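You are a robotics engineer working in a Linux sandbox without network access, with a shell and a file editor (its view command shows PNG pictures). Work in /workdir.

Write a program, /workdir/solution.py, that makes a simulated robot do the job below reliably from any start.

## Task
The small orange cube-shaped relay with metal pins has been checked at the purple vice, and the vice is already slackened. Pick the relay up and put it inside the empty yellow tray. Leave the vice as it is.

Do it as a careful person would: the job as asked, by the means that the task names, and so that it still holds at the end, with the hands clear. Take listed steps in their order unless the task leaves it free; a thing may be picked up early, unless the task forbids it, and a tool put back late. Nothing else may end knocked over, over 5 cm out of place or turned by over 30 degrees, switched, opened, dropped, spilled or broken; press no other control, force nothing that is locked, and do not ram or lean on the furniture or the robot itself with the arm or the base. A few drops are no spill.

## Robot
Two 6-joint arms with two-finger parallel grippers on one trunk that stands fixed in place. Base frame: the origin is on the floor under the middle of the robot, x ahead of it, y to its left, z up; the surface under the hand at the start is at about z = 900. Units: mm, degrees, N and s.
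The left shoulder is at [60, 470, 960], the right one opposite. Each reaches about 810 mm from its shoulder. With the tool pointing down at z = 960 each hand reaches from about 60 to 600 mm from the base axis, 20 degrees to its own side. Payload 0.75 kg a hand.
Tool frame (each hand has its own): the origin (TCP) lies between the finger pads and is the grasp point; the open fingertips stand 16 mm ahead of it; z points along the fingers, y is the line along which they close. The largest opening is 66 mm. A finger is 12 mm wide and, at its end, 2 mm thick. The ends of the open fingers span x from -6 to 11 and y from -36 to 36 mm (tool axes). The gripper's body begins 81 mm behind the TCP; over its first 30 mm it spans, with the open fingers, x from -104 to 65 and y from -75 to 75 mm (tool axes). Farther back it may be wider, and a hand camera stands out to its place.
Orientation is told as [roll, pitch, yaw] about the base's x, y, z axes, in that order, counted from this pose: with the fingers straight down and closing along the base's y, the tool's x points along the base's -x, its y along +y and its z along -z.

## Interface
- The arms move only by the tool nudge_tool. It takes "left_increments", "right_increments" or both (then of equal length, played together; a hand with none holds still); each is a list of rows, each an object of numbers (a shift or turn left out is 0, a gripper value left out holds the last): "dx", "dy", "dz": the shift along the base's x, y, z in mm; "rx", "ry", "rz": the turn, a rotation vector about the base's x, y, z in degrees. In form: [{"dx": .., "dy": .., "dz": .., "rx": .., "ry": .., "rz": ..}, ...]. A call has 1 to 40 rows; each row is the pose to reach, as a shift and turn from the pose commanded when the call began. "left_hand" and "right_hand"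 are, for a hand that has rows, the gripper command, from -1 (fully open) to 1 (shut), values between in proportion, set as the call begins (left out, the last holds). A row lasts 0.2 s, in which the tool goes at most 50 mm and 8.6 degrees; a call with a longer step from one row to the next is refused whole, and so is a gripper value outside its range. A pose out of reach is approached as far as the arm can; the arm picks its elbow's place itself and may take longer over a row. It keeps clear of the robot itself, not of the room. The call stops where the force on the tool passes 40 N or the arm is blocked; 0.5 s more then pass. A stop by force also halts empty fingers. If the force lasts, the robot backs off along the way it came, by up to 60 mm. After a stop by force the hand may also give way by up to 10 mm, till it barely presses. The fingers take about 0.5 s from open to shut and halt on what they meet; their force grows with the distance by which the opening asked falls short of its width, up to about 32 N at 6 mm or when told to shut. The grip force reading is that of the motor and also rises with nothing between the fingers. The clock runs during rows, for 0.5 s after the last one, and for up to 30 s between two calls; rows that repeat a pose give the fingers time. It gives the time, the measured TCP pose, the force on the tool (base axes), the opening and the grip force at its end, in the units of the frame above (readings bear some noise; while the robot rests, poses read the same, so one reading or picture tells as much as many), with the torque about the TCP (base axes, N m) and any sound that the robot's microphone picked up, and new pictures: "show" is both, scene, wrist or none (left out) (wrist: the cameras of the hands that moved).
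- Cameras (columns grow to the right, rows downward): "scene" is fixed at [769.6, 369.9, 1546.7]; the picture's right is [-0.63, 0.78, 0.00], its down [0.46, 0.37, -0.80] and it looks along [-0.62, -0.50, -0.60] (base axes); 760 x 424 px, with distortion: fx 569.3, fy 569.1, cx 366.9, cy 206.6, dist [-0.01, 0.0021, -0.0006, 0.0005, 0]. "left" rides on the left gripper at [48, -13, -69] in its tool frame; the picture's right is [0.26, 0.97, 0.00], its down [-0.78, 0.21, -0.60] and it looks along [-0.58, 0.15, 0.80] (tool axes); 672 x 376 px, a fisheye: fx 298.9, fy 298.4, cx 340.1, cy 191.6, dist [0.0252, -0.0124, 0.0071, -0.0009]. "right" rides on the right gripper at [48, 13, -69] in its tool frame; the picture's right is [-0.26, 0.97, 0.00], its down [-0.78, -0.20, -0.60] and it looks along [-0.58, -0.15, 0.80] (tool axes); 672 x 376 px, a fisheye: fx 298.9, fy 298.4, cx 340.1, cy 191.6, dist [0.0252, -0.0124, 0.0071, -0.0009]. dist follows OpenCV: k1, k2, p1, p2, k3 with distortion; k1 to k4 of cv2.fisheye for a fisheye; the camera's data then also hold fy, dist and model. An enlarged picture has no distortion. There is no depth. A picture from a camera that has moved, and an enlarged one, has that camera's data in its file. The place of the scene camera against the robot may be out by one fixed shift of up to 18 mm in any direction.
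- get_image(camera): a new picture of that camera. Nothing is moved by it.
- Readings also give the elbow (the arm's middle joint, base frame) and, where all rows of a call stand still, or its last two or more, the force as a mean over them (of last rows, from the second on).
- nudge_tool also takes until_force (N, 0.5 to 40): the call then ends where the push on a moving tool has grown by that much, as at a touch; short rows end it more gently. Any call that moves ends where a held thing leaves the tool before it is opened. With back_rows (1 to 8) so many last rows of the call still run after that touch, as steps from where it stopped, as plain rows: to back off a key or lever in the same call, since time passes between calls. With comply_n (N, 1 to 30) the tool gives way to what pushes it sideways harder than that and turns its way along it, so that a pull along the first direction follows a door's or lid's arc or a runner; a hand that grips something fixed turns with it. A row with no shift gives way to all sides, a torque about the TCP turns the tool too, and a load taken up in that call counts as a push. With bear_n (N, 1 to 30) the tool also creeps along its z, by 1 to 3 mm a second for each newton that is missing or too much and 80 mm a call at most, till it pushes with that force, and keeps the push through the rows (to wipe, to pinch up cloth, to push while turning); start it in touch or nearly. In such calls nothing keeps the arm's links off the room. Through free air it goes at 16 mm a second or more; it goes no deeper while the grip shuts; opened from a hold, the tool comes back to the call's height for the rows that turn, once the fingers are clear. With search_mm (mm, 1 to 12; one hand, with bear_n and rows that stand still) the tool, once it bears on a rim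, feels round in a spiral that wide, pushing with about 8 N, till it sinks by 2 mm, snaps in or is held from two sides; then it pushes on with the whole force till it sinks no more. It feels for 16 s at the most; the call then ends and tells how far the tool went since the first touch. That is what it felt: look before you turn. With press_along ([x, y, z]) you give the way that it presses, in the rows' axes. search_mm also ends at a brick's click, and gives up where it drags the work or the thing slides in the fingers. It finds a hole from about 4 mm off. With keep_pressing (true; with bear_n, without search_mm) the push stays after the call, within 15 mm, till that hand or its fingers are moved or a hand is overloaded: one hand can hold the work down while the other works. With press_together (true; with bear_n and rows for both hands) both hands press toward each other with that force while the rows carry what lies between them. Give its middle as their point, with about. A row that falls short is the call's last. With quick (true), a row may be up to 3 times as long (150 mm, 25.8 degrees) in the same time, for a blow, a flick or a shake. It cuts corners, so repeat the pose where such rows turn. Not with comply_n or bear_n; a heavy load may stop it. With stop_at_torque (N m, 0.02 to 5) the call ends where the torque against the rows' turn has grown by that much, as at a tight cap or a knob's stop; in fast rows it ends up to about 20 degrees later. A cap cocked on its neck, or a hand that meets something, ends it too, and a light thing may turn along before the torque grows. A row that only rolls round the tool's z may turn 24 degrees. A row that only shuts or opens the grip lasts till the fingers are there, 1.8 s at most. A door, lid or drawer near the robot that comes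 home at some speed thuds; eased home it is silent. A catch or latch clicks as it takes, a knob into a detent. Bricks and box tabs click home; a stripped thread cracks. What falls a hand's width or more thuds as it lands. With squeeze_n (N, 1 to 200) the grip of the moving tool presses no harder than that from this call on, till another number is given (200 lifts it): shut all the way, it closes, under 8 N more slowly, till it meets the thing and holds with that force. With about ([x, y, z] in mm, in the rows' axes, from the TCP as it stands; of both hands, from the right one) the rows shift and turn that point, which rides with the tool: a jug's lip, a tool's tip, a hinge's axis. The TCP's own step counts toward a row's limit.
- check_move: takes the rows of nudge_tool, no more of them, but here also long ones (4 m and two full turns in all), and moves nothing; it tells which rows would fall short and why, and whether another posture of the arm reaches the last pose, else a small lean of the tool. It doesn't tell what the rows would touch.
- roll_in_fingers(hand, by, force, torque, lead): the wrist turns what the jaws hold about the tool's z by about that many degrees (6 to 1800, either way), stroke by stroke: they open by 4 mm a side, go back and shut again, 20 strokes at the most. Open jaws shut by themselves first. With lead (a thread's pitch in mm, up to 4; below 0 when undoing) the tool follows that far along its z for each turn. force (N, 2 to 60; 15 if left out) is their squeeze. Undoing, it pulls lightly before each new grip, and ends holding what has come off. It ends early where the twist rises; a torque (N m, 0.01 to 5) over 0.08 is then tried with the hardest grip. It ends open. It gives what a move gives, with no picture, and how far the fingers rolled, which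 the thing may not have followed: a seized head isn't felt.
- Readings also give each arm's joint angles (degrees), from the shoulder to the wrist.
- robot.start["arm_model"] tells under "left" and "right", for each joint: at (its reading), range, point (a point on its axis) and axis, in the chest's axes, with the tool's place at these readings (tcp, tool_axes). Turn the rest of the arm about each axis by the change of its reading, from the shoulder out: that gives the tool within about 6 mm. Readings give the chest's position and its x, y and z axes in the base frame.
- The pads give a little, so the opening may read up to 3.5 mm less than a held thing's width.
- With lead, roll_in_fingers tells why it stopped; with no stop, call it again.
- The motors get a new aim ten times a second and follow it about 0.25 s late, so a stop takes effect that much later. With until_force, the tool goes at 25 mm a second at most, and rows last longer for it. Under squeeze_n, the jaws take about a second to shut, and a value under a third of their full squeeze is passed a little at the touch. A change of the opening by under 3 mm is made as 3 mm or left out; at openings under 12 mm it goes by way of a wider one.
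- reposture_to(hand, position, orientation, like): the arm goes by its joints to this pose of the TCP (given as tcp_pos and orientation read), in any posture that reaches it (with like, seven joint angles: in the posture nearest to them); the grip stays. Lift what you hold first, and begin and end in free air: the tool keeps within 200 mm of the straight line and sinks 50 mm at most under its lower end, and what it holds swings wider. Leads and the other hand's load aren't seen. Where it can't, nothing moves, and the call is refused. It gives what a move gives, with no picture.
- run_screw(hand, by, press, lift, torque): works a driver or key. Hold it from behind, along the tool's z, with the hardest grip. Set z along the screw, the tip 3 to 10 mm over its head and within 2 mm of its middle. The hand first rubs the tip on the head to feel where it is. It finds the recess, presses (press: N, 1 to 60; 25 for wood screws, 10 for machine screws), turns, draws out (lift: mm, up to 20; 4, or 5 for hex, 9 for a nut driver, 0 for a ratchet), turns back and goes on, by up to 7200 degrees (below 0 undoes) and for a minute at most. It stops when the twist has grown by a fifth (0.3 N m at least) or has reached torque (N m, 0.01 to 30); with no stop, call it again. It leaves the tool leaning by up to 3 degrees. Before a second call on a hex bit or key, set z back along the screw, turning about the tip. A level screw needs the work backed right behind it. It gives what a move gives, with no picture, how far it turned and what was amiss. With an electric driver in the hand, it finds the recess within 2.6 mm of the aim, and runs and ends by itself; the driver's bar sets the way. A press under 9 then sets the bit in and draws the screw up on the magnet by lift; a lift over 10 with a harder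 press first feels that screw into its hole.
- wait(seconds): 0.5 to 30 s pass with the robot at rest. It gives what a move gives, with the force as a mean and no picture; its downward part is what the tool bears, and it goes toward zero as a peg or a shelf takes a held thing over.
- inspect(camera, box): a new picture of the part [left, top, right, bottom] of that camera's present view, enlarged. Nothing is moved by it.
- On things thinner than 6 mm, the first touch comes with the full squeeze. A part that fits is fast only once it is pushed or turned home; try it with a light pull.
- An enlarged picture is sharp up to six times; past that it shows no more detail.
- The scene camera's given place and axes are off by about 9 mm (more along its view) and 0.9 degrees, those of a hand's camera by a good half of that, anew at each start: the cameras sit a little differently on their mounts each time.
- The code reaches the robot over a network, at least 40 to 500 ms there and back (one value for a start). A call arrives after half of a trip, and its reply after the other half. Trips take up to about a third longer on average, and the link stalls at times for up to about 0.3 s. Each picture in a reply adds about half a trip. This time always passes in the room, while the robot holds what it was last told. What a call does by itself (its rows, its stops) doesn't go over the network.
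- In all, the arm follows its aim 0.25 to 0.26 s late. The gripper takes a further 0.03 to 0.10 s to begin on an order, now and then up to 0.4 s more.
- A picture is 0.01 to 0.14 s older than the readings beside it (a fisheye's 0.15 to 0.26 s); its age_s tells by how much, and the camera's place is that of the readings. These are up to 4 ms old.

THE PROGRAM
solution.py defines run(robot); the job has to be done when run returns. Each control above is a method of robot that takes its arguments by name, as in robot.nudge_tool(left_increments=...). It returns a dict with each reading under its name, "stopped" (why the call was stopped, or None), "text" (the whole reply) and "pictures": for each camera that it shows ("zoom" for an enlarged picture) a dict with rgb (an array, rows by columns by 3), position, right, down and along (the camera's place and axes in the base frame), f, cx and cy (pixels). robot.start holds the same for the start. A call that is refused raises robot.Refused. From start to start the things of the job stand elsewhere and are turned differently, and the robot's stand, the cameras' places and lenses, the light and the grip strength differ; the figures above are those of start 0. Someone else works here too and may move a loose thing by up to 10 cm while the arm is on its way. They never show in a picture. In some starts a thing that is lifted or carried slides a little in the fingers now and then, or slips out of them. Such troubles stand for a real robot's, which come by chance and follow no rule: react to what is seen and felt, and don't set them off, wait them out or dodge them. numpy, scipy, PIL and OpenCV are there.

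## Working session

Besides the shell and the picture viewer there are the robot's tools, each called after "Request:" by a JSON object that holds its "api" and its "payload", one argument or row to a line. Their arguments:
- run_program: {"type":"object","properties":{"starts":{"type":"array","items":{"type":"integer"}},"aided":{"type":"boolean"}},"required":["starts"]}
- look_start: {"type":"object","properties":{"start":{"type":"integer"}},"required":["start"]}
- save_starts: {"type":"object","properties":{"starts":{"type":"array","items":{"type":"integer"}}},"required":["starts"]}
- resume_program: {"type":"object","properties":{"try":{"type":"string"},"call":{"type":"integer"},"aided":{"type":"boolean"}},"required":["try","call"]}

Start 0 reads:
time: 0.0
left_tcp_pos: [285.0, 210.8, 1172.9]
left_orientation: [0.3, 0.5, -0.1]
left_force: [0.6, 0.6, 0.4]
left_wrist_torque: [-0.01, 0.0, -0.03]
left_finger_gap: 65.9
left_finger_force: 0.0
left_joint angles: [49.0, 1.6, 0.0, 66.0, 0.2, 113.0, 48.9]
left_elbow: [104.1, 419.1, 1258.0]
right_tcp_pos: [300.6, -470.3, 1157.9]
right_orientation: [0.0, 0.5, 0.1]
right_force: [0.2, -0.2, -0.1]
right_wrist_torque: [-0.02, -0.06, 0.01]
right_finger_gap: 65.9
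right_finger_force: 0.1
right_joint angles: [-0.1, -19.2, 0.0, 90.8, -0.1, 108.9, -0.2]
right_elbow: [17.9, -470.2, 1263.0]
chest position: [-0.2, -0.1, 960.0]
chest axes: [[1.0, 0.0, 0.0], [0.0, 1.0, 0.0], [0.0, 0.0, 1.0]]
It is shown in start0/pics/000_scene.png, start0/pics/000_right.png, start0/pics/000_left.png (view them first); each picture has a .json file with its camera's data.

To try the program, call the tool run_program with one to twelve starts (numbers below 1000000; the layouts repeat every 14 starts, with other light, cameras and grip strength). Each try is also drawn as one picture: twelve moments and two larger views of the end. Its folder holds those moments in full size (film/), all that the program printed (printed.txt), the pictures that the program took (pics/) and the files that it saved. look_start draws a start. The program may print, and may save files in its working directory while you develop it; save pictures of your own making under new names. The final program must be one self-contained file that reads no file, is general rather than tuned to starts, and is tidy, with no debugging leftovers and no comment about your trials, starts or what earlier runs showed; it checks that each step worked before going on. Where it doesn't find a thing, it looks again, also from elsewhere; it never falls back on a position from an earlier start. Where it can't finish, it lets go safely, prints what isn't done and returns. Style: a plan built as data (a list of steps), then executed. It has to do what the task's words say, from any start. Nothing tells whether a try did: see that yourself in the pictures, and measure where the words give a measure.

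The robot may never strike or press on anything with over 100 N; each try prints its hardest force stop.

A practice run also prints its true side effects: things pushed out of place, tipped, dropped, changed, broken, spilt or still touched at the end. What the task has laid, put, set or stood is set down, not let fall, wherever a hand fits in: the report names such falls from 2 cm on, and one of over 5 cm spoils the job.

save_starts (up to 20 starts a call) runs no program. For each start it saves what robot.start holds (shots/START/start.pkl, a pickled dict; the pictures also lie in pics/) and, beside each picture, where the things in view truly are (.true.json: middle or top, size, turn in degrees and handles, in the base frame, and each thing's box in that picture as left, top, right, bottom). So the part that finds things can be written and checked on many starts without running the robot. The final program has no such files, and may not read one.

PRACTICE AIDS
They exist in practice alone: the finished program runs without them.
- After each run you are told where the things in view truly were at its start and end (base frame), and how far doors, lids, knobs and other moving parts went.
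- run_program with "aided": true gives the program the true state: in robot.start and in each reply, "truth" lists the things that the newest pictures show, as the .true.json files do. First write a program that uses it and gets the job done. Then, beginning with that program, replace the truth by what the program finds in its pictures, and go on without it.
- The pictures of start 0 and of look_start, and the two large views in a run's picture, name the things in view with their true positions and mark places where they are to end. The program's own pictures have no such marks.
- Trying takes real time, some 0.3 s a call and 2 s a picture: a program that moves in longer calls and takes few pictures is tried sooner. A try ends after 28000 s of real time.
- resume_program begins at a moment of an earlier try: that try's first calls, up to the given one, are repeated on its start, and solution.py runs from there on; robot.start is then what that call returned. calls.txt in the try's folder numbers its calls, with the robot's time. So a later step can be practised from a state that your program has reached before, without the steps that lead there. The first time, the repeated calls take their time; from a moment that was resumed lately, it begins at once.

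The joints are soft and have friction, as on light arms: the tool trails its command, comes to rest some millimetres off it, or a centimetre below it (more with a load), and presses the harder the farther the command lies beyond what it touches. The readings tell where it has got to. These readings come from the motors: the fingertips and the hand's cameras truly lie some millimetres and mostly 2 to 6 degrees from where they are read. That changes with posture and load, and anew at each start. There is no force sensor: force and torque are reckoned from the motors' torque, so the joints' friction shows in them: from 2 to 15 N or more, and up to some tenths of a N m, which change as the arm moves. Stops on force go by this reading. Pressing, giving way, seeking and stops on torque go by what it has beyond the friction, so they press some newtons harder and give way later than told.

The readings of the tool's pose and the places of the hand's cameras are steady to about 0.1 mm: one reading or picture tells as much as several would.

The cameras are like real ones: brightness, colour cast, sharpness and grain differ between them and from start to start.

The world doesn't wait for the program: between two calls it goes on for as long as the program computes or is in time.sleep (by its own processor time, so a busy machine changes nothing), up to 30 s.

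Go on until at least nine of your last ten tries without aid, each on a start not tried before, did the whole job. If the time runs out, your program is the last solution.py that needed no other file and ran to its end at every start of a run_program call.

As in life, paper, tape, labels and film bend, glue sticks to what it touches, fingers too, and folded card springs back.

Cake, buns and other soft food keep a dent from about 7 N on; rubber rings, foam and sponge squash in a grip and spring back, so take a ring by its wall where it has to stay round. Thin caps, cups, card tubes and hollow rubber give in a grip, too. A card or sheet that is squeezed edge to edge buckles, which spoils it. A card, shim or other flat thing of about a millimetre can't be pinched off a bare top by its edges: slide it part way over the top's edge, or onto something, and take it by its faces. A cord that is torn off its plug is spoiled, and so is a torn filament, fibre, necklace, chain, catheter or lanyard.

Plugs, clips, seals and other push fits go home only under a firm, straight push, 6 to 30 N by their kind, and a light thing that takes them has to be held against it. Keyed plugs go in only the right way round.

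```bash
cd /workdir; ls -laR . | head -50; cat start0/pics/*.json; nproc; python3 -c "import cv2, numpy, scipy; print(cv2.__version__, numpy.__version__, scipy.__version__)"
```

```text
.:
total 16
drwxr-xr-x  4 agent agent 4096 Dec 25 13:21 .
drwxr-xr-x 22 root  root  4096 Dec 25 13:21 ..
drwxr-xr-x  2 agent agent 4096 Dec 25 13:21 pics
drwxr-xr-x  3 agent agent 4096 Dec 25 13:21 start0

./pics:
total 8
drwxr-xr-x 2 agent agent 4096 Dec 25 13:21 .
drwxr-xr-x 4 agent agent 4096 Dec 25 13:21 ..

./start0:
total 12
drwxr-xr-x 3 agent agent 4096 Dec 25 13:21 .
drwxr-xr-x 4 agent agent 4096 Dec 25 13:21 ..
drwxr-xr-x 2 agent agent 4096 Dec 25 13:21 pics

./start0/pics:
total 1172
drwxr-xr-x 2 agent agent   4096 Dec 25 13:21 .
drwxr-xr-x 3 agent agent   4096 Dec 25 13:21 ..
-rw-r--r-- 1 agent agent    272 Jan  1  1970 000_left.json
-rw-r--r-- 1 agent agent 383422 Jan  1  1970 000_left.png
-rw-r--r-- 1 agent agent    274 Jan  1  1970 000_right.json
-rw-r--r-- 1 agent agent 347019 Jan  1  1970 000_right.png
-rw-r--r-- 1 agent agent    273 Jan  1  1970 000_scene.json
-rw-r--r-- 1 agent agent 444901 Jan  1  1970 000_scene.png
{"position": [238.4, 198.5, 1242.7], "right": [-0.2538, 0.9673, 0.0064], "down": [0.7809, 0.201, 0.5915], "along": [0.5708, 0.1552, -0.8063], "f": 298.9, "cx": 340.1, "cy": 191.6, "fy": 298.4, "dist": [0.0252, -0.0124, 0.0071, -0.0009], "model": "fisheye", "age_s": 0.205}{"position": [253.2, -457.8, 1229.3], "right": [0.2541, 0.9672, -0.0035], "down": [0.781, -0.203, 0.5907], "along": [0.5705, -0.1528, -0.8069], "f": 298.9, "cx": 340.1, "cy": 191.6, "fy": 298.4, "dist": [0.0252, -0.0124, 0.0071, -0.0009], "model": "fisheye", "age_s": 0.198}{"position": [769.6, 369.9, 1546.7], "right": [-0.6285, 0.7778, 0.0], "down": [0.4633, 0.3744, -0.8032], "along": [-0.6248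, -0.5048, -0.5957], "f": 569.3, "cx": 366.9, "cy": 206.6, "fy": 569.1, "dist": [-0.01, 0.0021, -0.0006, 0.0005, 0], "model": "radial", "age_s": 0.078}2
4.12.0 2.3.5 1.16.1
```

View /workdir/start0/pics/000_scene.png

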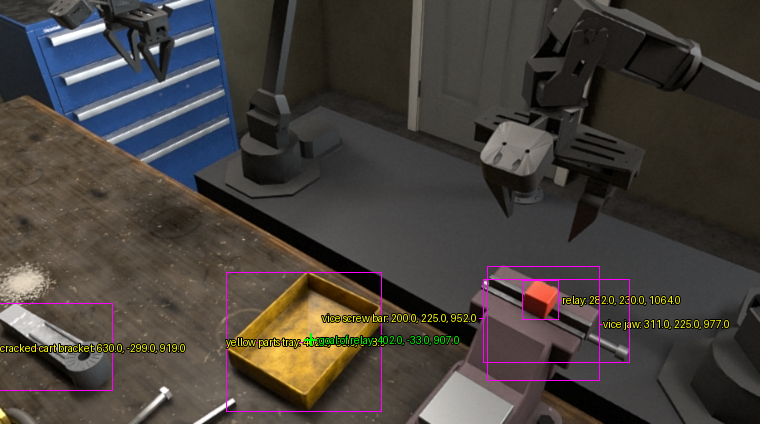

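View /workdir/start0/pics/000_right.png

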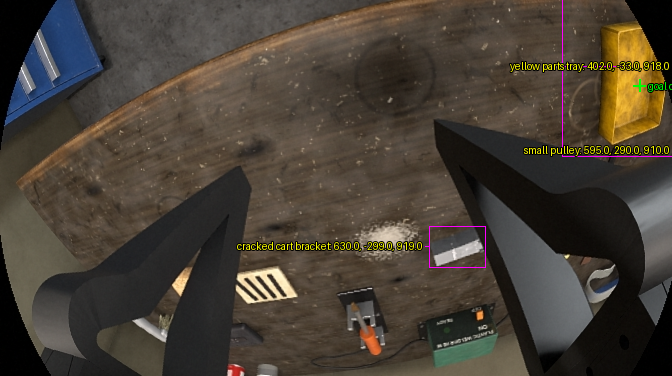

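View /workdir/start0/pics/000_left.png

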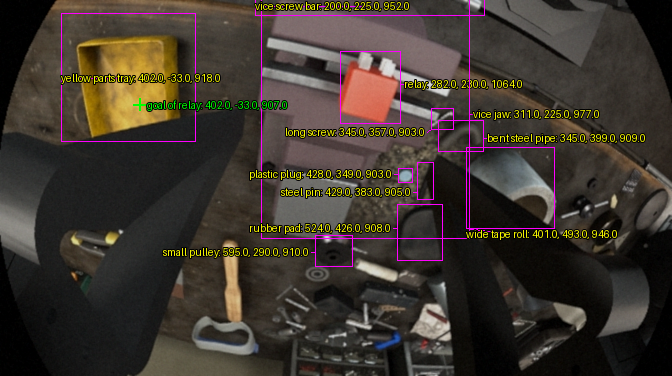

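Request:
{"api": "save_starts", "payload": {
  "starts": [0,1,2,3,4,5,6,7,8,9,10,11,12,13,14,15,16,17,18,19]
}}

```text
shots/0: start.pkl, pics/000_scene.true.json, pics/000_right.true.json, pics/000_left.true.json
shots/1: start.pkl, pics/000_scene.true.json, pics/000_right.true.json, pics/000_left.true.json
shots/2: start.pkl, pics/000_scene.true.json, pics/000_right.true.json, pics/000_left.true.json
shots/3: start.pkl, pics/000_scene.true.json, pics/000_right.true.json, pics/000_left.true.json
shots/4: start.pkl, pics/000_scene.true.json, pics/000_right.true.json, pics/000_left.true.json
shots/5: start.pkl, pics/000_scene.true.json, pics/000_right.true.json, pics/000_left.true.json
shots/6: start.pkl, pics/000_scene.true.json, pics/000_right.true.json, pics/000_left.true.json
shots/7: start.pkl, pics/000_scene.true.json, pics/000_right.true.json, pics/000_left.true.json
shots/8: start.pkl, pics/000_scene.true.json, pics/000_right.true.json, pics/000_left.true.json
shots/9: start.pkl, pics/000_scene.true.json, pics/000_right.true.json, pics/000_left.true.json
shots/10: start.pkl, pics/000_scene.true.json, pics/000_right.true.json, pics/000_left.true.json
shots/11: start.pkl, pics/000_scene.true.json, pics/000_right.true.json, pics/000_left.true.json
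shots/12: start.pkl, pics/000_scene.true.json, pics/000_right.true.json, pics/000_left.true.json
shots/13: start.pkl, pics/000_scene.true.json, pics/000_right.true.json, pics/000_left.true.json
shots/14: start.pkl, pics/000_scene.true.json, pics/000_right.true.json, pics/000_left.true.json
shots/15: start.pkl, pics/000_scene.true.json, pics/000_right.true.json, pics/000_left.true.json
shots/16: start.pkl, pics/000_scene.true.json, pics/000_right.true.json, pics/000_left.true.json
shots/17: start.pkl, pics/000_scene.true.json, pics/000_right.true.json, pics/000_left.true.json
shots/18: start.pkl, pics/000_scene.true.json, pics/000_right.true.json, pics/000_left.true.json
shots/19: start.pkl, pics/000_scene.true.json, pics/000_right.true.json, pics/000_left.true.json
```

```bash
cd /workdir; ls -R shots/0; cat shots/0/pics/000_scene.true.json; echo; cat shots/0/pics/000_left.true.json; python3 -c "
import pickle
s=pickle.load(open('shots/0/start.pkl','rb'))
for k,v in s.items():
    if k=='pictures':
        for c,p in v.items(): print(c,{a:(b.shape if a=='rgb' else b) for a,b in p.items()})
    else: print(k,v)
"
```

```text
shots/0:
pics
start.pkl

shots/0/pics:
000_left.json
000_left.png
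000_left.true.json
000_right.json
000_right.png
000_right.true.json
000_scene.json
000_scene.png
000_scene.true.json
{"time_s": 0.0, "things": [{"name": "relay", "centre": [282.0, 230.0, 1064.0], "size": [28.0, 36.0, 26.0], "yaw": -90.0, "tilt": 0, "foot_top_z": [1051.0, 1077.0], "box": [522, 280, 558, 319]}, {"name": "yellow parts tray", "centre": [402.0, -33.0, 918.0], "size": [135.0, 175.0, 36.0], "yaw": -85.0, "tilt": 0, "foot_top_z": [900.0, 936.0], "box": [226, 272, 381, 411]}, {"name": "vice jaw", "centre": [311.0, 225.0, 977.0], "moves": "slides", "axis": [-1.0, 0.0, 0.0], "now": 12.0, "shut_open": [0.0, 80.0], "box": [487, 266, 599, 380]}, {"name": "vice screw bar", "centre": [200.0, 225.0, 952.0], "handles": [[196.0, 225.0, 952.0]], "moves": "turns", "axis": [-1.0, 0.0, 0.0], "pivot": [222.0, 225.0, 952.0], "now": 720.0, "shut_open": [0.0, 200.0], "box": [483, 279, 629, 362]}, {"name": "long screw", "centre": [345.0, 357.0, 903.0], "size": [55.0, 9.0, 8.0], "yaw": -32.0, "tilt": 2, "foot_top_z": [898.0, 908.0]}, {"name": "bent steel pipe", "centre": [345.0, 399.0, 909.0], "size": [63.0, 53.0, 25.0], "yaw": -90.0, "tilt": 0, "foot_top_z": [896.0, 922.0]}, {"name": "plastic plug", "centre": [428.0, 349.0, 903.0], "size": [18.0, 18.0, 7.0], "yaw": -90.0, "tilt": 0, "foot_top_z": [900.0, 907.0]}, {"name": "steel pin", "centre": [429.0, 383.0, 905.0], "size": [60.0, 9.0, 9.0], "yaw": 7.0, "tilt": 0, "foot_top_z": [900.0, 909.0]}, {"name": "wide tape roll", "centre": [401.0, 493.0, 946.0], "size": [113.0, 110.0, 92.0], "yaw": -90.0, "tilt": 0, "foot_top_z": [900.0, 992.0]}, {"name": "small pulley", "centre": [595.0, 290.0, 910.0], "size": [60.0, 60.0, 20.0], "yaw": -90.0, "tilt": 0, "foot_top_z": [900.0, 920.0]}, {"name": "rubber pad", "centre": [524.0, 426.0, 908.0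], "size": [87.0, 117.0, 16.0], "yaw": -72.0, "tilt": 0, "foot_top_z": [900.0, 916.0]}, {"name": "cracked cart bracket", "centre": [630.0, -299.0, 919.0], "size": [202.0, 48.0, 38.0], "yaw": -82.0, "tilt": 0, "foot_top_z": [900.0, 938.0], "box": [-4, 303, 112, 390]}]}
{"time_s": 0.0, "things": [{"name": "relay", "centre": [282.0, 230.0, 1064.0], "size": [28.0, 36.0, 26.0], "yaw": -90.0, "tilt": 0, "foot_top_z": [1051.0, 1077.0], "box": [340, 51, 400, 123]}, {"name": "yellow parts tray", "centre": [402.0, -33.0, 918.0], "size": [135.0, 175.0, 36.0], "yaw": -85.0, "tilt": 0, "foot_top_z": [900.0, 936.0], "box": [61, 13, 195, 141]}, {"name": "vice jaw", "centre": [311.0, 225.0, 977.0], "moves": "slides", "axis": [-1.0, 0.0, 0.0], "now": 12.0, "shut_open": [0.0, 80.0], "box": [261, -15, 469, 238]}, {"name": "vice screw bar", "centre": [200.0, 225.0, 952.0], "handles": [[196.0, 225.0, 952.0]], "moves": "turns", "axis": [-1.0, 0.0, 0.0], "pivot": [222.0, 225.0, 952.0], "now": 720.0, "shut_open": [0.0, 200.0], "box": [255, -67, 484, 15]}, {"name": "long screw", "centre": [345.0, 357.0, 903.0], "size": [55.0, 9.0, 8.0], "yaw": -32.0, "tilt": 2, "foot_top_z": [898.0, 908.0], "box": [431, 108, 453, 129]}, {"name": "bent steel pipe", "centre": [345.0, 399.0, 909.0], "size": [63.0, 53.0, 25.0], "yaw": -90.0, "tilt": 0, "foot_top_z": [896.0, 922.0], "box": [438, 120, 483, 151]}, {"name": "plastic plug", "centre": [428.0, 349.0, 903.0], "size": [18.0, 18.0, 7.0], "yaw": -90.0, "tilt": 0, "foot_top_z": [900.0, 907.0], "box": [398, 168, 412, 182]}, {"name": "steel pin", "centre": [429.0, 383.0, 905.0], "size": [60.0, 9.0, 9.0], "yaw": 7.0, "tilt": 0, "foot_top_z": [900.0, 909.0], "box": [417, 162, 433, 199]}, {"name": "wide tape roll", "centre": [401.0, 493.0, 946.0], "size": [113.0, 110.0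, 92.0], "yaw": -90.0, "tilt": 0, "foot_top_z": [900.0, 992.0], "box": [466, 147, 554, 228]}, {"name": "small pulley", "centre": [595.0, 290.0, 910.0], "size": [60.0, 60.0, 20.0], "yaw": -90.0, "tilt": 0, "foot_top_z": [900.0, 920.0], "box": [315, 235, 352, 266]}, {"name": "rubber pad", "centre": [524.0, 426.0, 908.0], "size": [87.0, 117.0, 16.0], "yaw": -72.0, "tilt": 0, "foot_top_z": [900.0, 916.0], "box": [397, 204, 442, 260]}, {"name": "cracked cart bracket", "centre": [630.0, -299.0, 919.0], "size": [202.0, 48.0, 38.0], "yaw": -82.0, "tilt": 0, "foot_top_z": [900.0, 938.0]}]}stopped None
text time: 0.0
left_tcp_pos: [285.0, 210.8, 1172.9]
left_orientation: [0.3, 0.5, -0.1]
left_force: [0.6, 0.6, 0.4]
left_wrist_torque: [-0.01, 0.0, -0.03]
left_finger_gap: 65.9
left_finger_force: 0.0
left_joint angles: [49.0, 1.6, 0.0, 66.0, 0.2, 113.0, 48.9]
left_elbow: [104.1, 419.1, 1258.0]
right_tcp_pos: [300.6, -470.3, 1157.9]
right_orientation: [0.0, 0.5, 0.1]
right_force: [0.2, -0.2, -0.1]
right_wrist_torque: [-0.02, -0.06, 0.01]
right_finger_gap: 65.9
right_finger_force: 0.1
right_joint angles: [-0.1, -19.2, 0.0, 90.8, -0.1, 108.9, -0.2]
right_elbow: [17.9, -470.2, 1263.0]
chest position: [-0.2, -0.1, 960.0]
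chest axes: [[1.0, 0.0, 0.0], [0.0, 1.0, 0.0], [0.0, 0.0, 1.0]]
time 0.0
left_tcp_pos [285.0, 210.8, 1172.9]
left_orientation [0.3, 0.5, -0.1]
left_force [0.6, 0.6, 0.4]
left_wrist_torque [-0.01, 0.0, -0.03]
left_finger_gap 65.9
left_finger_force 0.0
left_joint angles [49.0, 1.6, 0.0, 66.0, 0.2, 113.0, 48.9]
left_elbow [104.1, 419.1, 1258.0]
right_tcp_pos [300.6, -470.3, 1157.9]
right_orientation [0.0, 0.5, 0.1]
right_force [0.2, -0.2, -0.1]
right_wrist_torque [-0.02, -0.06, 0.01]
right_finger_gap 65.9
right_finger_force 0.1
right_joint angles [-0.1, -19.2, 0.0, 90.8, -0.1, 108.9, -0.2]
right_elbow [17.9, -470.2, 1263.0]
chest position [-0.2, -0.1, 960.0]
chest axes [[1.0, 0.0, 0.0], [0.0, 1.0, 0.0], [0.0, 0.0, 1.0]]
scene {'position': array([ 769.6,  369.9, 1546.7]), 'right': array([-0.6285,  0.7778,  0.    ]), 'down': array([ 0.4633,  0.3744, -0.8032]), 'along': array([-0.6248, -0.5048, -0.5957]), 'f': 569.3, 'cx': 366.9, 'cy': 206.6, 'fy': 569.1, 'dist': array([-0.01  ,  0.0021, -0.0006,  0.0005,  0.    ]), 'model': 'radial', 'age_s': 0.078, 'rgb': (424, 760, 3)}
right {'position': array([ 253.2, -457.8, 1229.3]), 'right': array([ 0.2541,  0.9672, -0.0035]), 'down': array([ 0.781 , -0.203 ,  0.5907]), 'along': array([ 0.5705, -0.1528, -0.8069]), 'f': 298.9, 'cx': 340.1, 'cy': 191.6, 'fy': 298.4, 'dist': array([ 0.0252, -0.0124,  0.0071, -0.0009]), 'model': 'fisheye', 'age_s': 0.198, 'rgb': (376, 672, 3)}
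left {'position': array([ 238.4,  198.5, 1242.7]), 'right': array([-0.2538,  0.9673,  0.0064]), 'down': array([0.7809, 0.201 , 0.5915]), 'along': array([ 0.5708,  0.1552, -0.8063]), 'f': 298.9, 'cx': 340.1, 'cy': 191.6, 'fy': 298.4, 'dist': array([ 0.0252, -0.0124,  0.0071, -0.0009]), 'model': 'fisheye', 'age_s': 0.205, 'rgb': (376, 672, 3)}
arm_model {'left': {'at': [48.95, 1.56, 0.0, 66.01, 0.2, 112.97, 48.87], 'range': [[-175.0, 175.0], [-104.0, 70.0], [0.0, 0.0], [2.0, 178.0], [-175.0, 175.0], [-105.0, 126.0], [-175.0, 175.0]], 'point': [[60.0, 470.0, -48.0], [60.0, 470.0, 0.0], [60.0, 470.0, 0.0], [104.4, 419.0, 298.3], [225.8, 279.5, 374.6], [286.5, 209.8, 412.7], [285.6, 210.4, 308.0]], 'axis': [[0.0, 0.0, -1.0], [0.7542, 0.6567, 0.0], [0.0, 0.0, 0.0], [0.7542, 0.6567, 0.0], [-0.607, 0.6971, -0.3816], [0.755, 0.6557, -0.0032], [0.0086, -0.0051, 1.0]], 'slides': [False, False, False, False, False, False, False], 'tcp': [284.9, 210.8, 213.0], 'tool_axes': [[-1.0, 0.002, 0.0079], [0.002, 1.0, 0.005], [-0.0079, 0.0051, -1.0]]}, 'right': {'at': [-0.05, -19.21, 0.0, 90.8, -0.05, 108.91, -0.22], 'range': [[-175.0, 175.0], [-104.0, 70.0], [0.0, 0.0], [2.0, 178.0], [-175.0, 175.0], [-105.0, 126.0], [-175.0, 175.0]], 'point': [[60.0, -470.0, -48.1], [60.0, -470.0, 0.0], [60.0, -470.0, 0.0], [17.6, -470.0, 302.9], [207.3, -470.1, 366.0], [302.2, -470.2, 397.6], [301.3, -470.3, 292.9]], 'axis': [[0.0, 0.0, 1.0], [0.0009, 1.0, 0.0], [0.0, 0.0, 0.0], [0.0009, 1.0, 0.0], [0.9489, -0.0009, 0.3157], [0.0012, 1.0, -0.0009], [-0.0088, -0.0009, -1.0]], 'slides': [False, False, False, False, False, False, False], 'tcp': [300.5, -470.4, 197.9], 'tool_axes': [[-1.0, -0.0019, 0.008], [-0.0019, 1.0, -0.0009], [-0.008, -0.0009, -1.0]]}}
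```

```bash
cd /workdir; mkdir -p dev; cat > dev/summ.py <<'E'
import pickle, json, sys, numpy as np, cv2, glob
ids=[int(a) for a in sys.argv[1:]] or range(20)
for i in ids:
    s=pickle.load(open(f'shots/{i}/start.pkl','rb'))
    t=json.load(open(f'shots/{i}/pics/000_scene.true.json'))['things']
    print(i,'L',s['left_tcp_pos'],s['left_orientation'],'R',s['right_tcp_pos'],s['right_orientation'],'cam',s['pictures']['scene']['position'],s['pictures']['scene']['along'],s['pictures']['scene']['f'], s['chest position'])
    for x in t:
        if x['name'] in('relay','yellow parts tray','vice jaw','vice screw bar'):
            print('    ',{k:v for k,v in x.items() if k not in('shut_open','moves','handles')})
E
python3 dev/summ.py
cat > dev/mont.py <<'E'
import pickle, json, sys, numpy as np, cv2
cam=sys.argv[1]; out=sys.argv[2]; ids=[int(a) for a in sys.argv[3:]]
ims=[]
for i in ids:
    s=pickle.load(open(f'shots/{i}/start.pkl','rb'))
    im=s['pictures'][cam]['rgb'][:,:,::-1].copy()
    cv2.putText(im,str(i),(5,25),0,0.9,(0,255,0),2)
    ims.append(im)
while len(ims)%2: ims.append(np.zeros_like(ims[0]))
cv2.imwrite(out,np.vstack([np.hstack(ims[k:k+2]) for k in range(0,len(ims),2)]))
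E
python3 dev/mont.py scene dev/sA.png 0 1 2 3 4 5; python3 dev/mont.py scene dev/sB.png 6 7 8 9 10 11 12 13
python3 dev/mont.py left dev/lA.png 0 1 2 3 4 5; python3 dev/mont.py left dev/lB.png 6 7 8 9 10 11 12 13
```

```text
0 L [285.0, 210.8, 1172.9] [0.3, 0.5, -0.1] R [300.6, -470.3, 1157.9] [0.0, 0.5, 0.1] cam [ 769.6  369.9 1546.7] [-0.6248 -0.5048 -0.5957] 569.3 [-0.2, -0.1, 960.0]
     {'name': 'relay', 'centre': [282.0, 230.0, 1064.0], 'size': [28.0, 36.0, 26.0], 'yaw': -90.0, 'tilt': 0, 'foot_top_z': [1051.0, 1077.0], 'box': [522, 280, 558, 319]}
     {'name': 'yellow parts tray', 'centre': [402.0, -33.0, 918.0], 'size': [135.0, 175.0, 36.0], 'yaw': -85.0, 'tilt': 0, 'foot_top_z': [900.0, 936.0], 'box': [226, 272, 381, 411]}
     {'name': 'vice jaw', 'centre': [311.0, 225.0, 977.0], 'axis': [-1.0, 0.0, 0.0], 'now': 12.0, 'box': [487, 266, 599, 380]}
     {'name': 'vice screw bar', 'centre': [200.0, 225.0, 952.0], 'axis': [-1.0, 0.0, 0.0], 'pivot': [222.0, 225.0, 952.0], 'now': 720.0, 'box': [483, 279, 629, 362]}
1 L [311.5, 280.3, 1173.8] [0.3, 0.3, 0.0] R [300.5, -470.2, 1158.1] [-0.1, 0.4, -0.2] cam [ 850.7 -112.5 1626.6] [-0.7544  0.0278 -0.6558] 519.9 [0.2, -0.0, 960.1]
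     {'name': 'relay', 'centre': [232.0, 180.0, 1064.0], 'size': [28.0, 36.0, 26.0], 'yaw': -90.0, 'tilt': 0, 'foot_top_z': [1051.0, 1077.0], 'box': [525, 212, 549, 235]}
     {'name': 'yellow parts tray', 'centre': [360.0, -34.0, 918.0], 'size': [135.0, 175.0, 36.0], 'yaw': 11.0, 'tilt': 0, 'foot_top_z': [900.0, 936.0], 'box': [344, 298, 474, 400]}
     {'name': 'vice jaw', 'centre': [261.0, 175.0, 977.0], 'axis': [-1.0, 0.0, 0.0], 'now': 12.0, 'box': [486, 213, 578, 398]}
     {'name': 'vice screw bar', 'centre': [150.0, 175.0, 952.0], 'axis': [-1.0, 0.0, 0.0], 'pivot': [172.0, 175.0, 952.0], 'now': 720.0, 'box': [453, 232, 493, 242]}
2 L [279.3, 218.4, 1173.2] [0.4, 0.3, 0.0] R [300.5, -470.3, 1158.7] [0.1, 0.3, -0.3] cam [ 900.    27.9 1587.9] [-0.7834 -0.1365 -0.6064] 569.3 [-0.1, -0.1, 960.0]
     {'name': 'relay', 'centre': [282.0, 230.0, 1064.0], 'size': [28.0, 36.0, 26.0], 'yaw': -90.0, 'tilt': 0, 'foot_top_z': [1051.0, 1077.0], 'box': [595, 256, 624, 285]}
     {'name': 'yellow parts tray', 'centre': [366.0, -98.0, 918.0], 'size': [135.0, 175.0, 36.0], 'yaw': -9.0, 'tilt': 0, 'foot_top_z': [900.0, 936.0], 'box': [280, 300, 425, 417]}
     {'name': 'vice jaw', 'centre': [311.0, 225.0, 977.0], 'axis': [-1.0, 0.0, 0.0], 'now': 12.0, 'box': [548, 254, 650, 329]}
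     {'name': 'vice screw bar', 'centre': [200.0, 225.0, 952.0], 'axis': [-1.0, 0.0, 0.0], 'pivot': [222.0, 225.0, 952.0], 'now': 720.0, 'box': [512, 271, 552, 285]}
3 L [259.2, 130.7, 1172.2] [0.6, 0.4, -0.1] R [300.5, -470.1, 1157.8] [0.1, 0.4, -0.1] cam [ 836.6 -890.8 1895.2] [-0.428   0.6362 -0.6419] 569.3 [0.2, -0.0, 959.9]
     {'name': 'relay', 'centre': [432.0, 180.0, 1064.0], 'size': [28.0, 36.0, 26.0], 'yaw': -90.0, 'tilt': 0, 'foot_top_z': [1051.0, 1077.0], 'box': [463, 157, 483, 174]}
     {'name': 'yellow parts tray', 'centre': [532.0, -30.0, 918.0], 'size': [135.0, 175.0, 36.0], 'yaw': 138.0, 'tilt': 0, 'foot_top_z': [900.0, 936.0], 'box': [418, 246, 512, 312]}
     {'name': 'vice screw bar', 'centre': [350.0, 175.0, 952.0], 'axis': [-1.0, 0.0, 0.0], 'pivot': [372.0, 175.0, 952.0], 'now': 720.0, 'box': [413, 168, 454, 214]}
     {'name': 'vice jaw', 'centre': [461.0, 175.0, 977.0], 'axis': [-1.0, 0.0, 0.0], 'now': 12.0, 'box': [438, 154, 559, 248]}
4 L [300.2, 470.1, 1168.1] [0.0, 0.5, -0.1] R [306.3, -178.8, 1172.9] [-0.4, 0.3, 0.1] cam [ 886.5  657.  1682.5] [-0.5281 -0.6255 -0.5743] 569.3 [-0.0, -0.1, 960.1]
     {'name': 'relay', 'centre': [482.0, 30.0, 1064.0], 'size': [28.0, 36.0, 26.0], 'yaw': -90.0, 'tilt': 0, 'foot_top_z': [1051.0, 1077.0], 'box': [306, 247, 332, 273]}
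     {'name': 'yellow parts tray', 'centre': [595.0, -257.0, 918.0], 'size': [135.0, 175.0, 36.0], 'yaw': -65.0, 'tilt': 0, 'foot_top_z': [900.0, 936.0], 'box': [141, 229, 249, 310]}
     {'name': 'vice screw bar', 'centre': [400.0, 25.0, 952.0], 'axis': [-1.0, 0.0, 0.0], 'pivot': [422.0, 25.0, 952.0], 'now': 720.0, 'box': [358, 274, 398, 318]}
     {'name': 'vice jaw', 'centre': [511.0, 25.0, 977.0], 'axis': [-1.0, 0.0, 0.0], 'now': 12.0, 'box': [197, 239, 359, 386]}
5 L [284.5, 382.3, 1174.3] [0.2, 0.3, 0.0] R [300.6, -470.4, 1158.3] [-0.1, 0.3, 0.1] cam [ 934.7  777.6 1597. ] [-0.6414 -0.5428 -0.5422] 569.3 [0.1, 0.0, 959.9]
     {'name': 'relay', 'centre': [382.0, 630.0, 1064.0], 'size': [28.0, 36.0, 26.0], 'yaw': -90.0, 'tilt': 0, 'foot_top_z': [1051.0, 1077.0], 'box': [540, 317, 573, 353]}
     {'name': 'yellow parts tray', 'centre': [477.0, 342.0, 918.0], 'size': [135.0, 175.0, 36.0], 'yaw': -82.0, 'tilt': 0, 'foot_top_z': [900.0, 936.0], 'box': [270, 292, 404, 411]}
     {'name': 'vice screw bar', 'centre': [300.0, 625.0, 952.0], 'axis': [-1.0, 0.0, 0.0], 'pivot': [322.0, 625.0, 952.0], 'now': 720.0, 'box': [501, 318, 638, 397]}
     {'name': 'vice jaw', 'centre': [411.0, 625.0, 977.0], 'axis': [-1.0, 0.0, 0.0], 'now': 12.0, 'box': [509, 304, 610, 412]}
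6 L [300.6, 470.4, 1169.2] [0.0, 0.3, 0.0] R [298.1, -191.3, 1173.6] [-0.4, 0.4, 0.1] cam [ 727.8  109.2 1816.1] [-0.5786  0.0341 -0.8149] 533.1 [-0.0, 0.2, 960.0]
     {'name': 'relay', 'centre': [232.0, 80.0, 1064.0], 'size': [28.0, 36.0, 26.0], 'yaw': -90.0, 'tilt': 0, 'foot_top_z': [1051.0, 1077.0], 'box': [328, 210, 347, 234]}
     {'name': 'yellow parts tray', 'centre': [352.0, -130.0, 918.0], 'size': [135.0, 175.0, 36.0], 'yaw': -172.0, 'tilt': 0, 'foot_top_z': [900.0, 936.0], 'box': [172, 284, 281, 383]}
     {'name': 'vice jaw', 'centre': [261.0, 75.0, 977.0], 'axis': [-1.0, 0.0, 0.0], 'now': 12.0, 'box': [298, 206, 371, 384]}
7 L [305.3, 180.0, 1172.9] [0.4, 0.4, 0.0] R [261.7, -126.6, 1172.7] [-0.5, 0.3, 0.1] cam [ 732.  -409.7 1683.8] [-0.4     0.4716 -0.7859] 431.4 [0.1, 0.1, 959.9]
     {'name': 'relay', 'centre': [482.0, 130.0, 1064.0], 'size': [28.0, 36.0, 26.0], 'yaw': -90.0, 'tilt': 0, 'foot_top_z': [1051.0, 1077.0], 'box': [432, 164, 454, 186]}
     {'name': 'yellow parts tray', 'centre': [556.0, -90.0, 918.0], 'size': [135.0, 175.0, 36.0], 'yaw': 20.0, 'tilt': 0, 'foot_top_z': [900.0, 936.0], 'box': [353, 258, 447, 366]}
     {'name': 'vice screw bar', 'centre': [400.0, 125.0, 952.0], 'axis': [-1.0, 0.0, 0.0], 'pivot': [422.0, 125.0, 952.0], 'now': 720.0, 'box': [370, 163, 430, 223]}
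     {'name': 'vice jaw', 'centre': [511.0, 125.0, 977.0], 'axis': [-1.0, 0.0, 0.0], 'now': 12.0, 'box': [402, 155, 541, 281]}
8 L [305.4, 180.5, 1173.0] [0.4, 0.4, 0.0] R [275.0, -93.9, 1172.1] [-0.5, 0.3, 0.0] cam [ 630.2 -477.4 1588.5] [-0.4094  0.6004 -0.6869] 458.8 [0.1, -0.0, 959.9]
     {'name': 'relay', 'centre': [382.0, 130.0, 1064.0], 'size': [28.0, 36.0, 26.0], 'yaw': -90.0, 'tilt': 0, 'foot_top_z': [1051.0, 1077.0], 'box': [437, 159, 461, 182]}
     {'name': 'yellow parts tray', 'centre': [444.0, -93.0, 918.0], 'size': [135.0, 175.0, 36.0], 'yaw': 91.0, 'tilt': 0, 'foot_top_z': [900.0, 936.0], 'box': [344, 266, 475, 383]}
     {'name': 'vice screw bar', 'centre': [300.0, 125.0, 952.0], 'axis': [-1.0, 0.0, 0.0], 'pivot': [322.0, 125.0, 952.0], 'now': 720.0, 'box': [371, 170, 427, 232]}
     {'name': 'vice jaw', 'centre': [411.0, 125.0, 977.0], 'axis': [-1.0, 0.0, 0.0], 'now': 12.0, 'box': [405, 155, 563, 281]}
9 L [143.9, 721.0, 1177.3] [0.0, 0.2, 0.0] R [300.8, -469.9, 1158.6] [0.1, 0.3, 0.1] cam [ 996.2 -272.6 1881.2] [-0.6503  0.3037 -0.6963] 569.3 [0.2, 0.0, 959.8]
     {'name': 'relay', 'centre': [432.0, 580.0, 1064.0], 'size': [28.0, 36.0, 26.0], 'yaw': -90.0, 'tilt': 0, 'foot_top_z': [1051.0, 1077.0], 'box': [605, 182, 628, 202]}
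     {'name': 'yellow parts tray', 'centre': [514.0, 390.0, 918.0], 'size': [135.0, 175.0, 36.0], 'yaw': 19.0, 'tilt': 0, 'foot_top_z': [900.0, 936.0], 'box': [502, 251, 606, 346]}
     {'name': 'vice screw bar', 'centre': [350.0, 575.0, 952.0], 'axis': [-1.0, 0.0, 0.0], 'pivot': [372.0, 575.0, 952.0], 'now': 720.0, 'box': [534, 196, 575, 223]}
     {'name': 'vice jaw', 'centre': [461.0, 575.0, 977.0], 'axis': [-1.0, 0.0, 0.0], 'now': 12.0, 'box': [566, 178, 694, 315]}
10 L [254.6, 139.6, 1173.3] [0.4, 0.3, -0.1] R [273.8, -96.6, 1172.5] [-0.6, 0.3, 0.1] cam [ 778.6 -349.8 1642.6] [-0.5575  0.4064 -0.7239] 412.6 [-0.0, -0.2, 960.1]
     {'name': 'relay', 'centre': [332.0, 180.0, 1064.0], 'size': [28.0, 36.0, 26.0], 'yaw': -90.0, 'tilt': 0, 'foot_top_z': [1051.0, 1077.0], 'box': [434, 163, 455, 182]}
     {'name': 'yellow parts tray', 'centre': [427.0, -122.0, 918.0], 'size': [135.0, 175.0, 36.0], 'yaw': 55.0, 'tilt': 0, 'foot_top_z': [900.0, 936.0], 'box': [315, 271, 390, 360]}
     {'name': 'vice screw bar', 'centre': [250.0, 175.0, 952.0], 'axis': [-1.0, 0.0, 0.0], 'pivot': [272.0, 175.0, 952.0], 'now': 720.0, 'box': [376, 181, 409, 209]}
     {'name': 'vice jaw', 'centre': [361.0, 175.0, 977.0], 'axis': [-1.0, 0.0, 0.0], 'now': 12.0, 'box': [406, 159, 522, 286]}
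11 L [252.0, 143.8, 1172.2] [0.5, 0.4, -0.1] R [265.1, -118.7, 1172.7] [-0.5, 0.2, -0.1] cam [ 327.9 -549.1 1706.5] [-6.000e-04  6.666e-01 -7.454e-01] 476.2 [0.0, -0.2, 960.0]
     {'name': 'relay', 'centre': [332.0, 180.0, 1064.0], 'size': [28.0, 36.0, 26.0], 'yaw': -90.0, 'tilt': 0, 'foot_top_z': [1051.0, 1077.0], 'box': [374, 144, 392, 163]}
     {'name': 'yellow parts tray', 'centre': [452.0, -132.0, 918.0], 'size': [135.0, 175.0, 36.0], 'yaw': -45.0, 'tilt': 0, 'foot_top_z': [900.0, 936.0], 'box': [390, 275, 510, 394]}
     {'name': 'vice screw bar', 'centre': [250.0, 175.0, 952.0], 'axis': [-1.0, 0.0, 0.0], 'pivot': [272.0, 175.0, 952.0], 'now': 720.0}
     {'name': 'vice jaw', 'centre': [361.0, 175.0, 977.0], 'axis': [-1.0, 0.0, 0.0], 'now': 12.0, 'box': [358, 140, 492, 214]}
12 L [262.2, 649.0, 1163.1] [-1.1, 1.4, 0.1] R [254.6, -138.3, 1173.1] [-0.4, 0.4, 0.1] cam [1036.8  -27.9 1865.1] [-0.5321  0.1738 -0.8287] 485.5 [-0.0, 0.1, 959.9]
     {'name': 'relay', 'centre': [482.0, 130.0, 1064.0], 'size': [28.0, 36.0, 26.0], 'yaw': -90.0, 'tilt': 0, 'foot_top_z': [1051.0, 1077.0], 'box': [341, 176, 358, 198]}
     {'name': 'yellow parts tray', 'centre': [592.0, -157.0, 918.0], 'size': [135.0, 175.0, 36.0], 'yaw': 130.0, 'tilt': 0, 'foot_top_z': [900.0, 936.0], 'box': [174, 259, 286, 360]}
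     {'name': 'vice screw bar', 'centre': [400.0, 125.0, 952.0], 'axis': [-1.0, 0.0, 0.0], 'pivot': [422.0, 125.0, 952.0], 'now': 720.0, 'box': [292, 173, 380, 203]}
     {'name': 'vice jaw', 'centre': [511.0, 125.0, 977.0], 'axis': [-1.0, 0.0, 0.0], 'now': 12.0, 'box': [312, 170, 394, 319]}
13 L [300.6, 470.6, 1169.2] [0.0, 0.4, 0.0] R [276.5, -221.4, 1173.8] [-0.3, 0.3, 0.1] cam [ 784.2  334.1 1821.9] [-0.5881 -0.2906 -0.7548] 569.3 [0.1, 0.0, 960.2]
     {'name': 'relay', 'centre': [332.0, 80.0, 1064.0], 'size': [28.0, 36.0, 26.0], 'yaw': -90.0, 'tilt': 0, 'foot_top_z': [1051.0, 1077.0], 'box': [330, 251, 354, 280]}
     {'name': 'yellow parts tray', 'centre': [415.0, -231.0, 918.0], 'size': [135.0, 175.0, 36.0], 'yaw': -174.0, 'tilt': 0, 'foot_top_z': [900.0, 936.0], 'box': [115, 231, 237, 324]}
     {'name': 'vice jaw', 'centre': [361.0, 75.0, 977.0], 'axis': [-1.0, 0.0, 0.0], 'now': 12.0, 'box': [257, 239, 384, 423]}
     {'name': 'vice screw bar', 'centre': [250.0, 75.0, 952.0], 'axis': [-1.0, 0.0, 0.0], 'pivot': [272.0, 75.0, 952.0], 'now': 720.0, 'box': [315, 239, 415, 290]}
14 L [287.6, 206.8, 1194.5] [0.4, 0.5, -0.1] R [300.5, -470.4, 1157.8] [-0.1, 0.5, 0.1] cam [ 511.9  410.9 1695.7] [-0.359  -0.4754 -0.8032] 569.3 [0.0, 0.0, 960.0]
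     {'name': 'relay', 'centre': [282.0, 230.0, 1064.0], 'size': [28.0, 36.0, 26.0], 'yaw': -90.0, 'tilt': 0, 'foot_top_z': [1051.0, 1077.0], 'box': [415, 310, 453, 349]}
     {'name': 'yellow parts tray', 'centre': [402.0, -33.0, 918.0], 'size': [135.0, 175.0, 36.0], 'yaw': -85.0, 'tilt': 0, 'foot_top_z': [900.0, 936.0], 'box': [177, 222, 323, 357]}
     {'name': 'vice jaw', 'centre': [311.0, 225.0, 977.0], 'axis': [-1.0, 0.0, 0.0], 'now': 12.0, 'box': [400, 279, 488, 374]}
     {'name': 'vice screw bar', 'centre': [200.0, 225.0, 952.0], 'axis': [-1.0, 0.0, 0.0], 'pivot': [222.0, 225.0, 952.0], 'now': 720.0, 'box': [419, 269, 531, 385]}
15 L [289.9, 203.8, 1173.2] [0.4, 0.3, 0.0] R [300.2, -470.3, 1158.1] [-0.1, 0.4, -0.2] cam [ 671.6 -602.2 1554.6] [-0.5856  0.5961 -0.5493] 530.7 [0.0, -0.0, 960.0]
     {'name': 'relay', 'centre': [232.0, 180.0, 1064.0], 'size': [28.0, 36.0, 26.0], 'yaw': -90.0, 'tilt': 0, 'foot_top_z': [1051.0, 1077.0], 'box': [485, 145, 510, 167]}
     {'name': 'yellow parts tray', 'centre': [360.0, -34.0, 918.0], 'size': [135.0, 175.0, 36.0], 'yaw': 11.0, 'tilt': 0, 'foot_top_z': [900.0, 936.0], 'box': [413, 256, 535, 368]}
     {'name': 'vice jaw', 'centre': [261.0, 175.0, 977.0], 'axis': [-1.0, 0.0, 0.0], 'now': 12.0, 'box': [450, 146, 607, 276]}
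     {'name': 'vice screw bar', 'centre': [150.0, 175.0, 952.0], 'axis': [-1.0, 0.0, 0.0], 'pivot': [172.0, 175.0, 952.0], 'now': 720.0, 'box': [416, 179, 455, 212]}
16 L [291.1, 203.1, 1173.4] [0.4, 0.3, 0.0] R [300.3, -470.4, 1158.7] [0.1, 0.3, -0.3] cam [ 846.2 -232.5 1661.1] [-0.7256  0.1067 -0.6798] 528.4 [-0.1, -0.1, 960.1]
     {'name': 'relay', 'centre': [282.0, 230.0, 1064.0], 'size': [28.0, 36.0, 26.0], 'yaw': -90.0, 'tilt': 0, 'foot_top_z': [1051.0, 1077.0], 'box': [583, 211, 610, 235]}
     {'name': 'yellow parts tray', 'centre': [366.0, -98.0, 918.0], 'size': [135.0, 175.0, 36.0], 'yaw': -9.0, 'tilt': 0, 'foot_top_z': [900.0, 936.0], 'box': [352, 303, 466, 385]}
     {'name': 'vice jaw', 'centre': [311.0, 225.0, 977.0], 'axis': [-1.0, 0.0, 0.0], 'now': 12.0, 'box': [540, 211, 661, 393]}
     {'name': 'vice screw bar', 'centre': [200.0, 225.0, 952.0], 'axis': [-1.0, 0.0, 0.0], 'pivot': [222.0, 225.0, 952.0], 'now': 720.0, 'box': [502, 233, 546, 244]}
17 L [257.3, 134.3, 1172.5] [0.6, 0.4, -0.1] R [300.7, -470.0, 1157.8] [0.0, 0.5, -0.1] cam [ 821.7 -603.8 1642.8] [-0.5701  0.5228 -0.6338] 523.5 [-0.0, 0.1, 960.0]
     {'name': 'relay', 'centre': [432.0, 180.0, 1064.0], 'size': [28.0, 36.0, 26.0], 'yaw': -90.0, 'tilt': 0, 'foot_top_z': [1051.0, 1077.0], 'box': [515, 154, 540, 176]}
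     {'name': 'yellow parts tray', 'centre': [532.0, -30.0, 918.0], 'size': [135.0, 175.0, 36.0], 'yaw': 138.0, 'tilt': 0, 'foot_top_z': [900.0, 936.0], 'box': [435, 267, 551, 340]}
     {'name': 'vice screw bar', 'centre': [350.0, 175.0, 952.0], 'axis': [-1.0, 0.0, 0.0], 'pivot': [372.0, 175.0, 952.0], 'now': 720.0, 'box': [445, 181, 486, 215]}
     {'name': 'vice jaw', 'centre': [461.0, 175.0, 977.0], 'axis': [-1.0, 0.0, 0.0], 'now': 12.0, 'box': [479, 151, 630, 284]}
18 L [300.7, 470.3, 1168.6] [0.0, 0.5, -0.1] R [287.7, -207.0, 1173.4] [-0.4, 0.4, -0.1] cam [1008.2 -160.6 1838.2] [-0.5265  0.192  -0.8282] 462.4 [-0.0, 0.0, 959.9]
     {'name': 'relay', 'centre': [482.0, 30.0, 1064.0], 'size': [28.0, 36.0, 26.0], 'yaw': -90.0, 'tilt': 0, 'foot_top_z': [1051.0, 1077.0], 'box': [361, 180, 378, 201]}
     {'name': 'yellow parts tray', 'centre': [595.0, -257.0, 918.0], 'size': [135.0, 175.0, 36.0], 'yaw': -65.0, 'tilt': 0, 'foot_top_z': [900.0, 936.0], 'box': [207, 261, 311, 364]}
     {'name': 'vice screw bar', 'centre': [400.0, 25.0, 952.0], 'axis': [-1.0, 0.0, 0.0], 'pivot': [422.0, 25.0, 952.0], 'now': 720.0, 'box': [312, 175, 395, 206]}
     {'name': 'vice jaw', 'centre': [511.0, 25.0, 977.0], 'axis': [-1.0, 0.0, 0.0], 'now': 12.0, 'box': [333, 173, 416, 317]}
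19 L [290.2, 302.2, 1174.1] [0.3, 0.3, 0.0] R [300.6, -470.4, 1158.3] [-0.1, 0.3, 0.1] cam [ 891.4  575.4 1833.1] [-0.5693 -0.3517 -0.7431] 569.3 [0.1, 0.1, 960.0]
     {'name': 'relay', 'centre': [382.0, 630.0, 1064.0], 'size': [28.0, 36.0, 26.0], 'yaw': -90.0, 'tilt': 0, 'foot_top_z': [1051.0, 1077.0], 'box': [573, 329, 601, 361]}
     {'name': 'yellow parts tray', 'centre': [477.0, 342.0, 918.0], 'size': [135.0, 175.0, 36.0], 'yaw': -82.0, 'tilt': 0, 'foot_top_z': [900.0, 936.0], 'box': [329, 291, 438, 409]}
     {'name': 'vice screw bar', 'centre': [300.0, 625.0, 952.0], 'axis': [-1.0, 0.0, 0.0], 'pivot': [322.0, 625.0, 952.0], 'now': 720.0, 'box': [524, 304, 644, 369]}
     {'name': 'vice jaw', 'centre': [411.0, 625.0, 977.0], 'axis': [-1.0, 0.0, 0.0], 'now': 12.0, 'box': [540, 310, 629, 370]}
```

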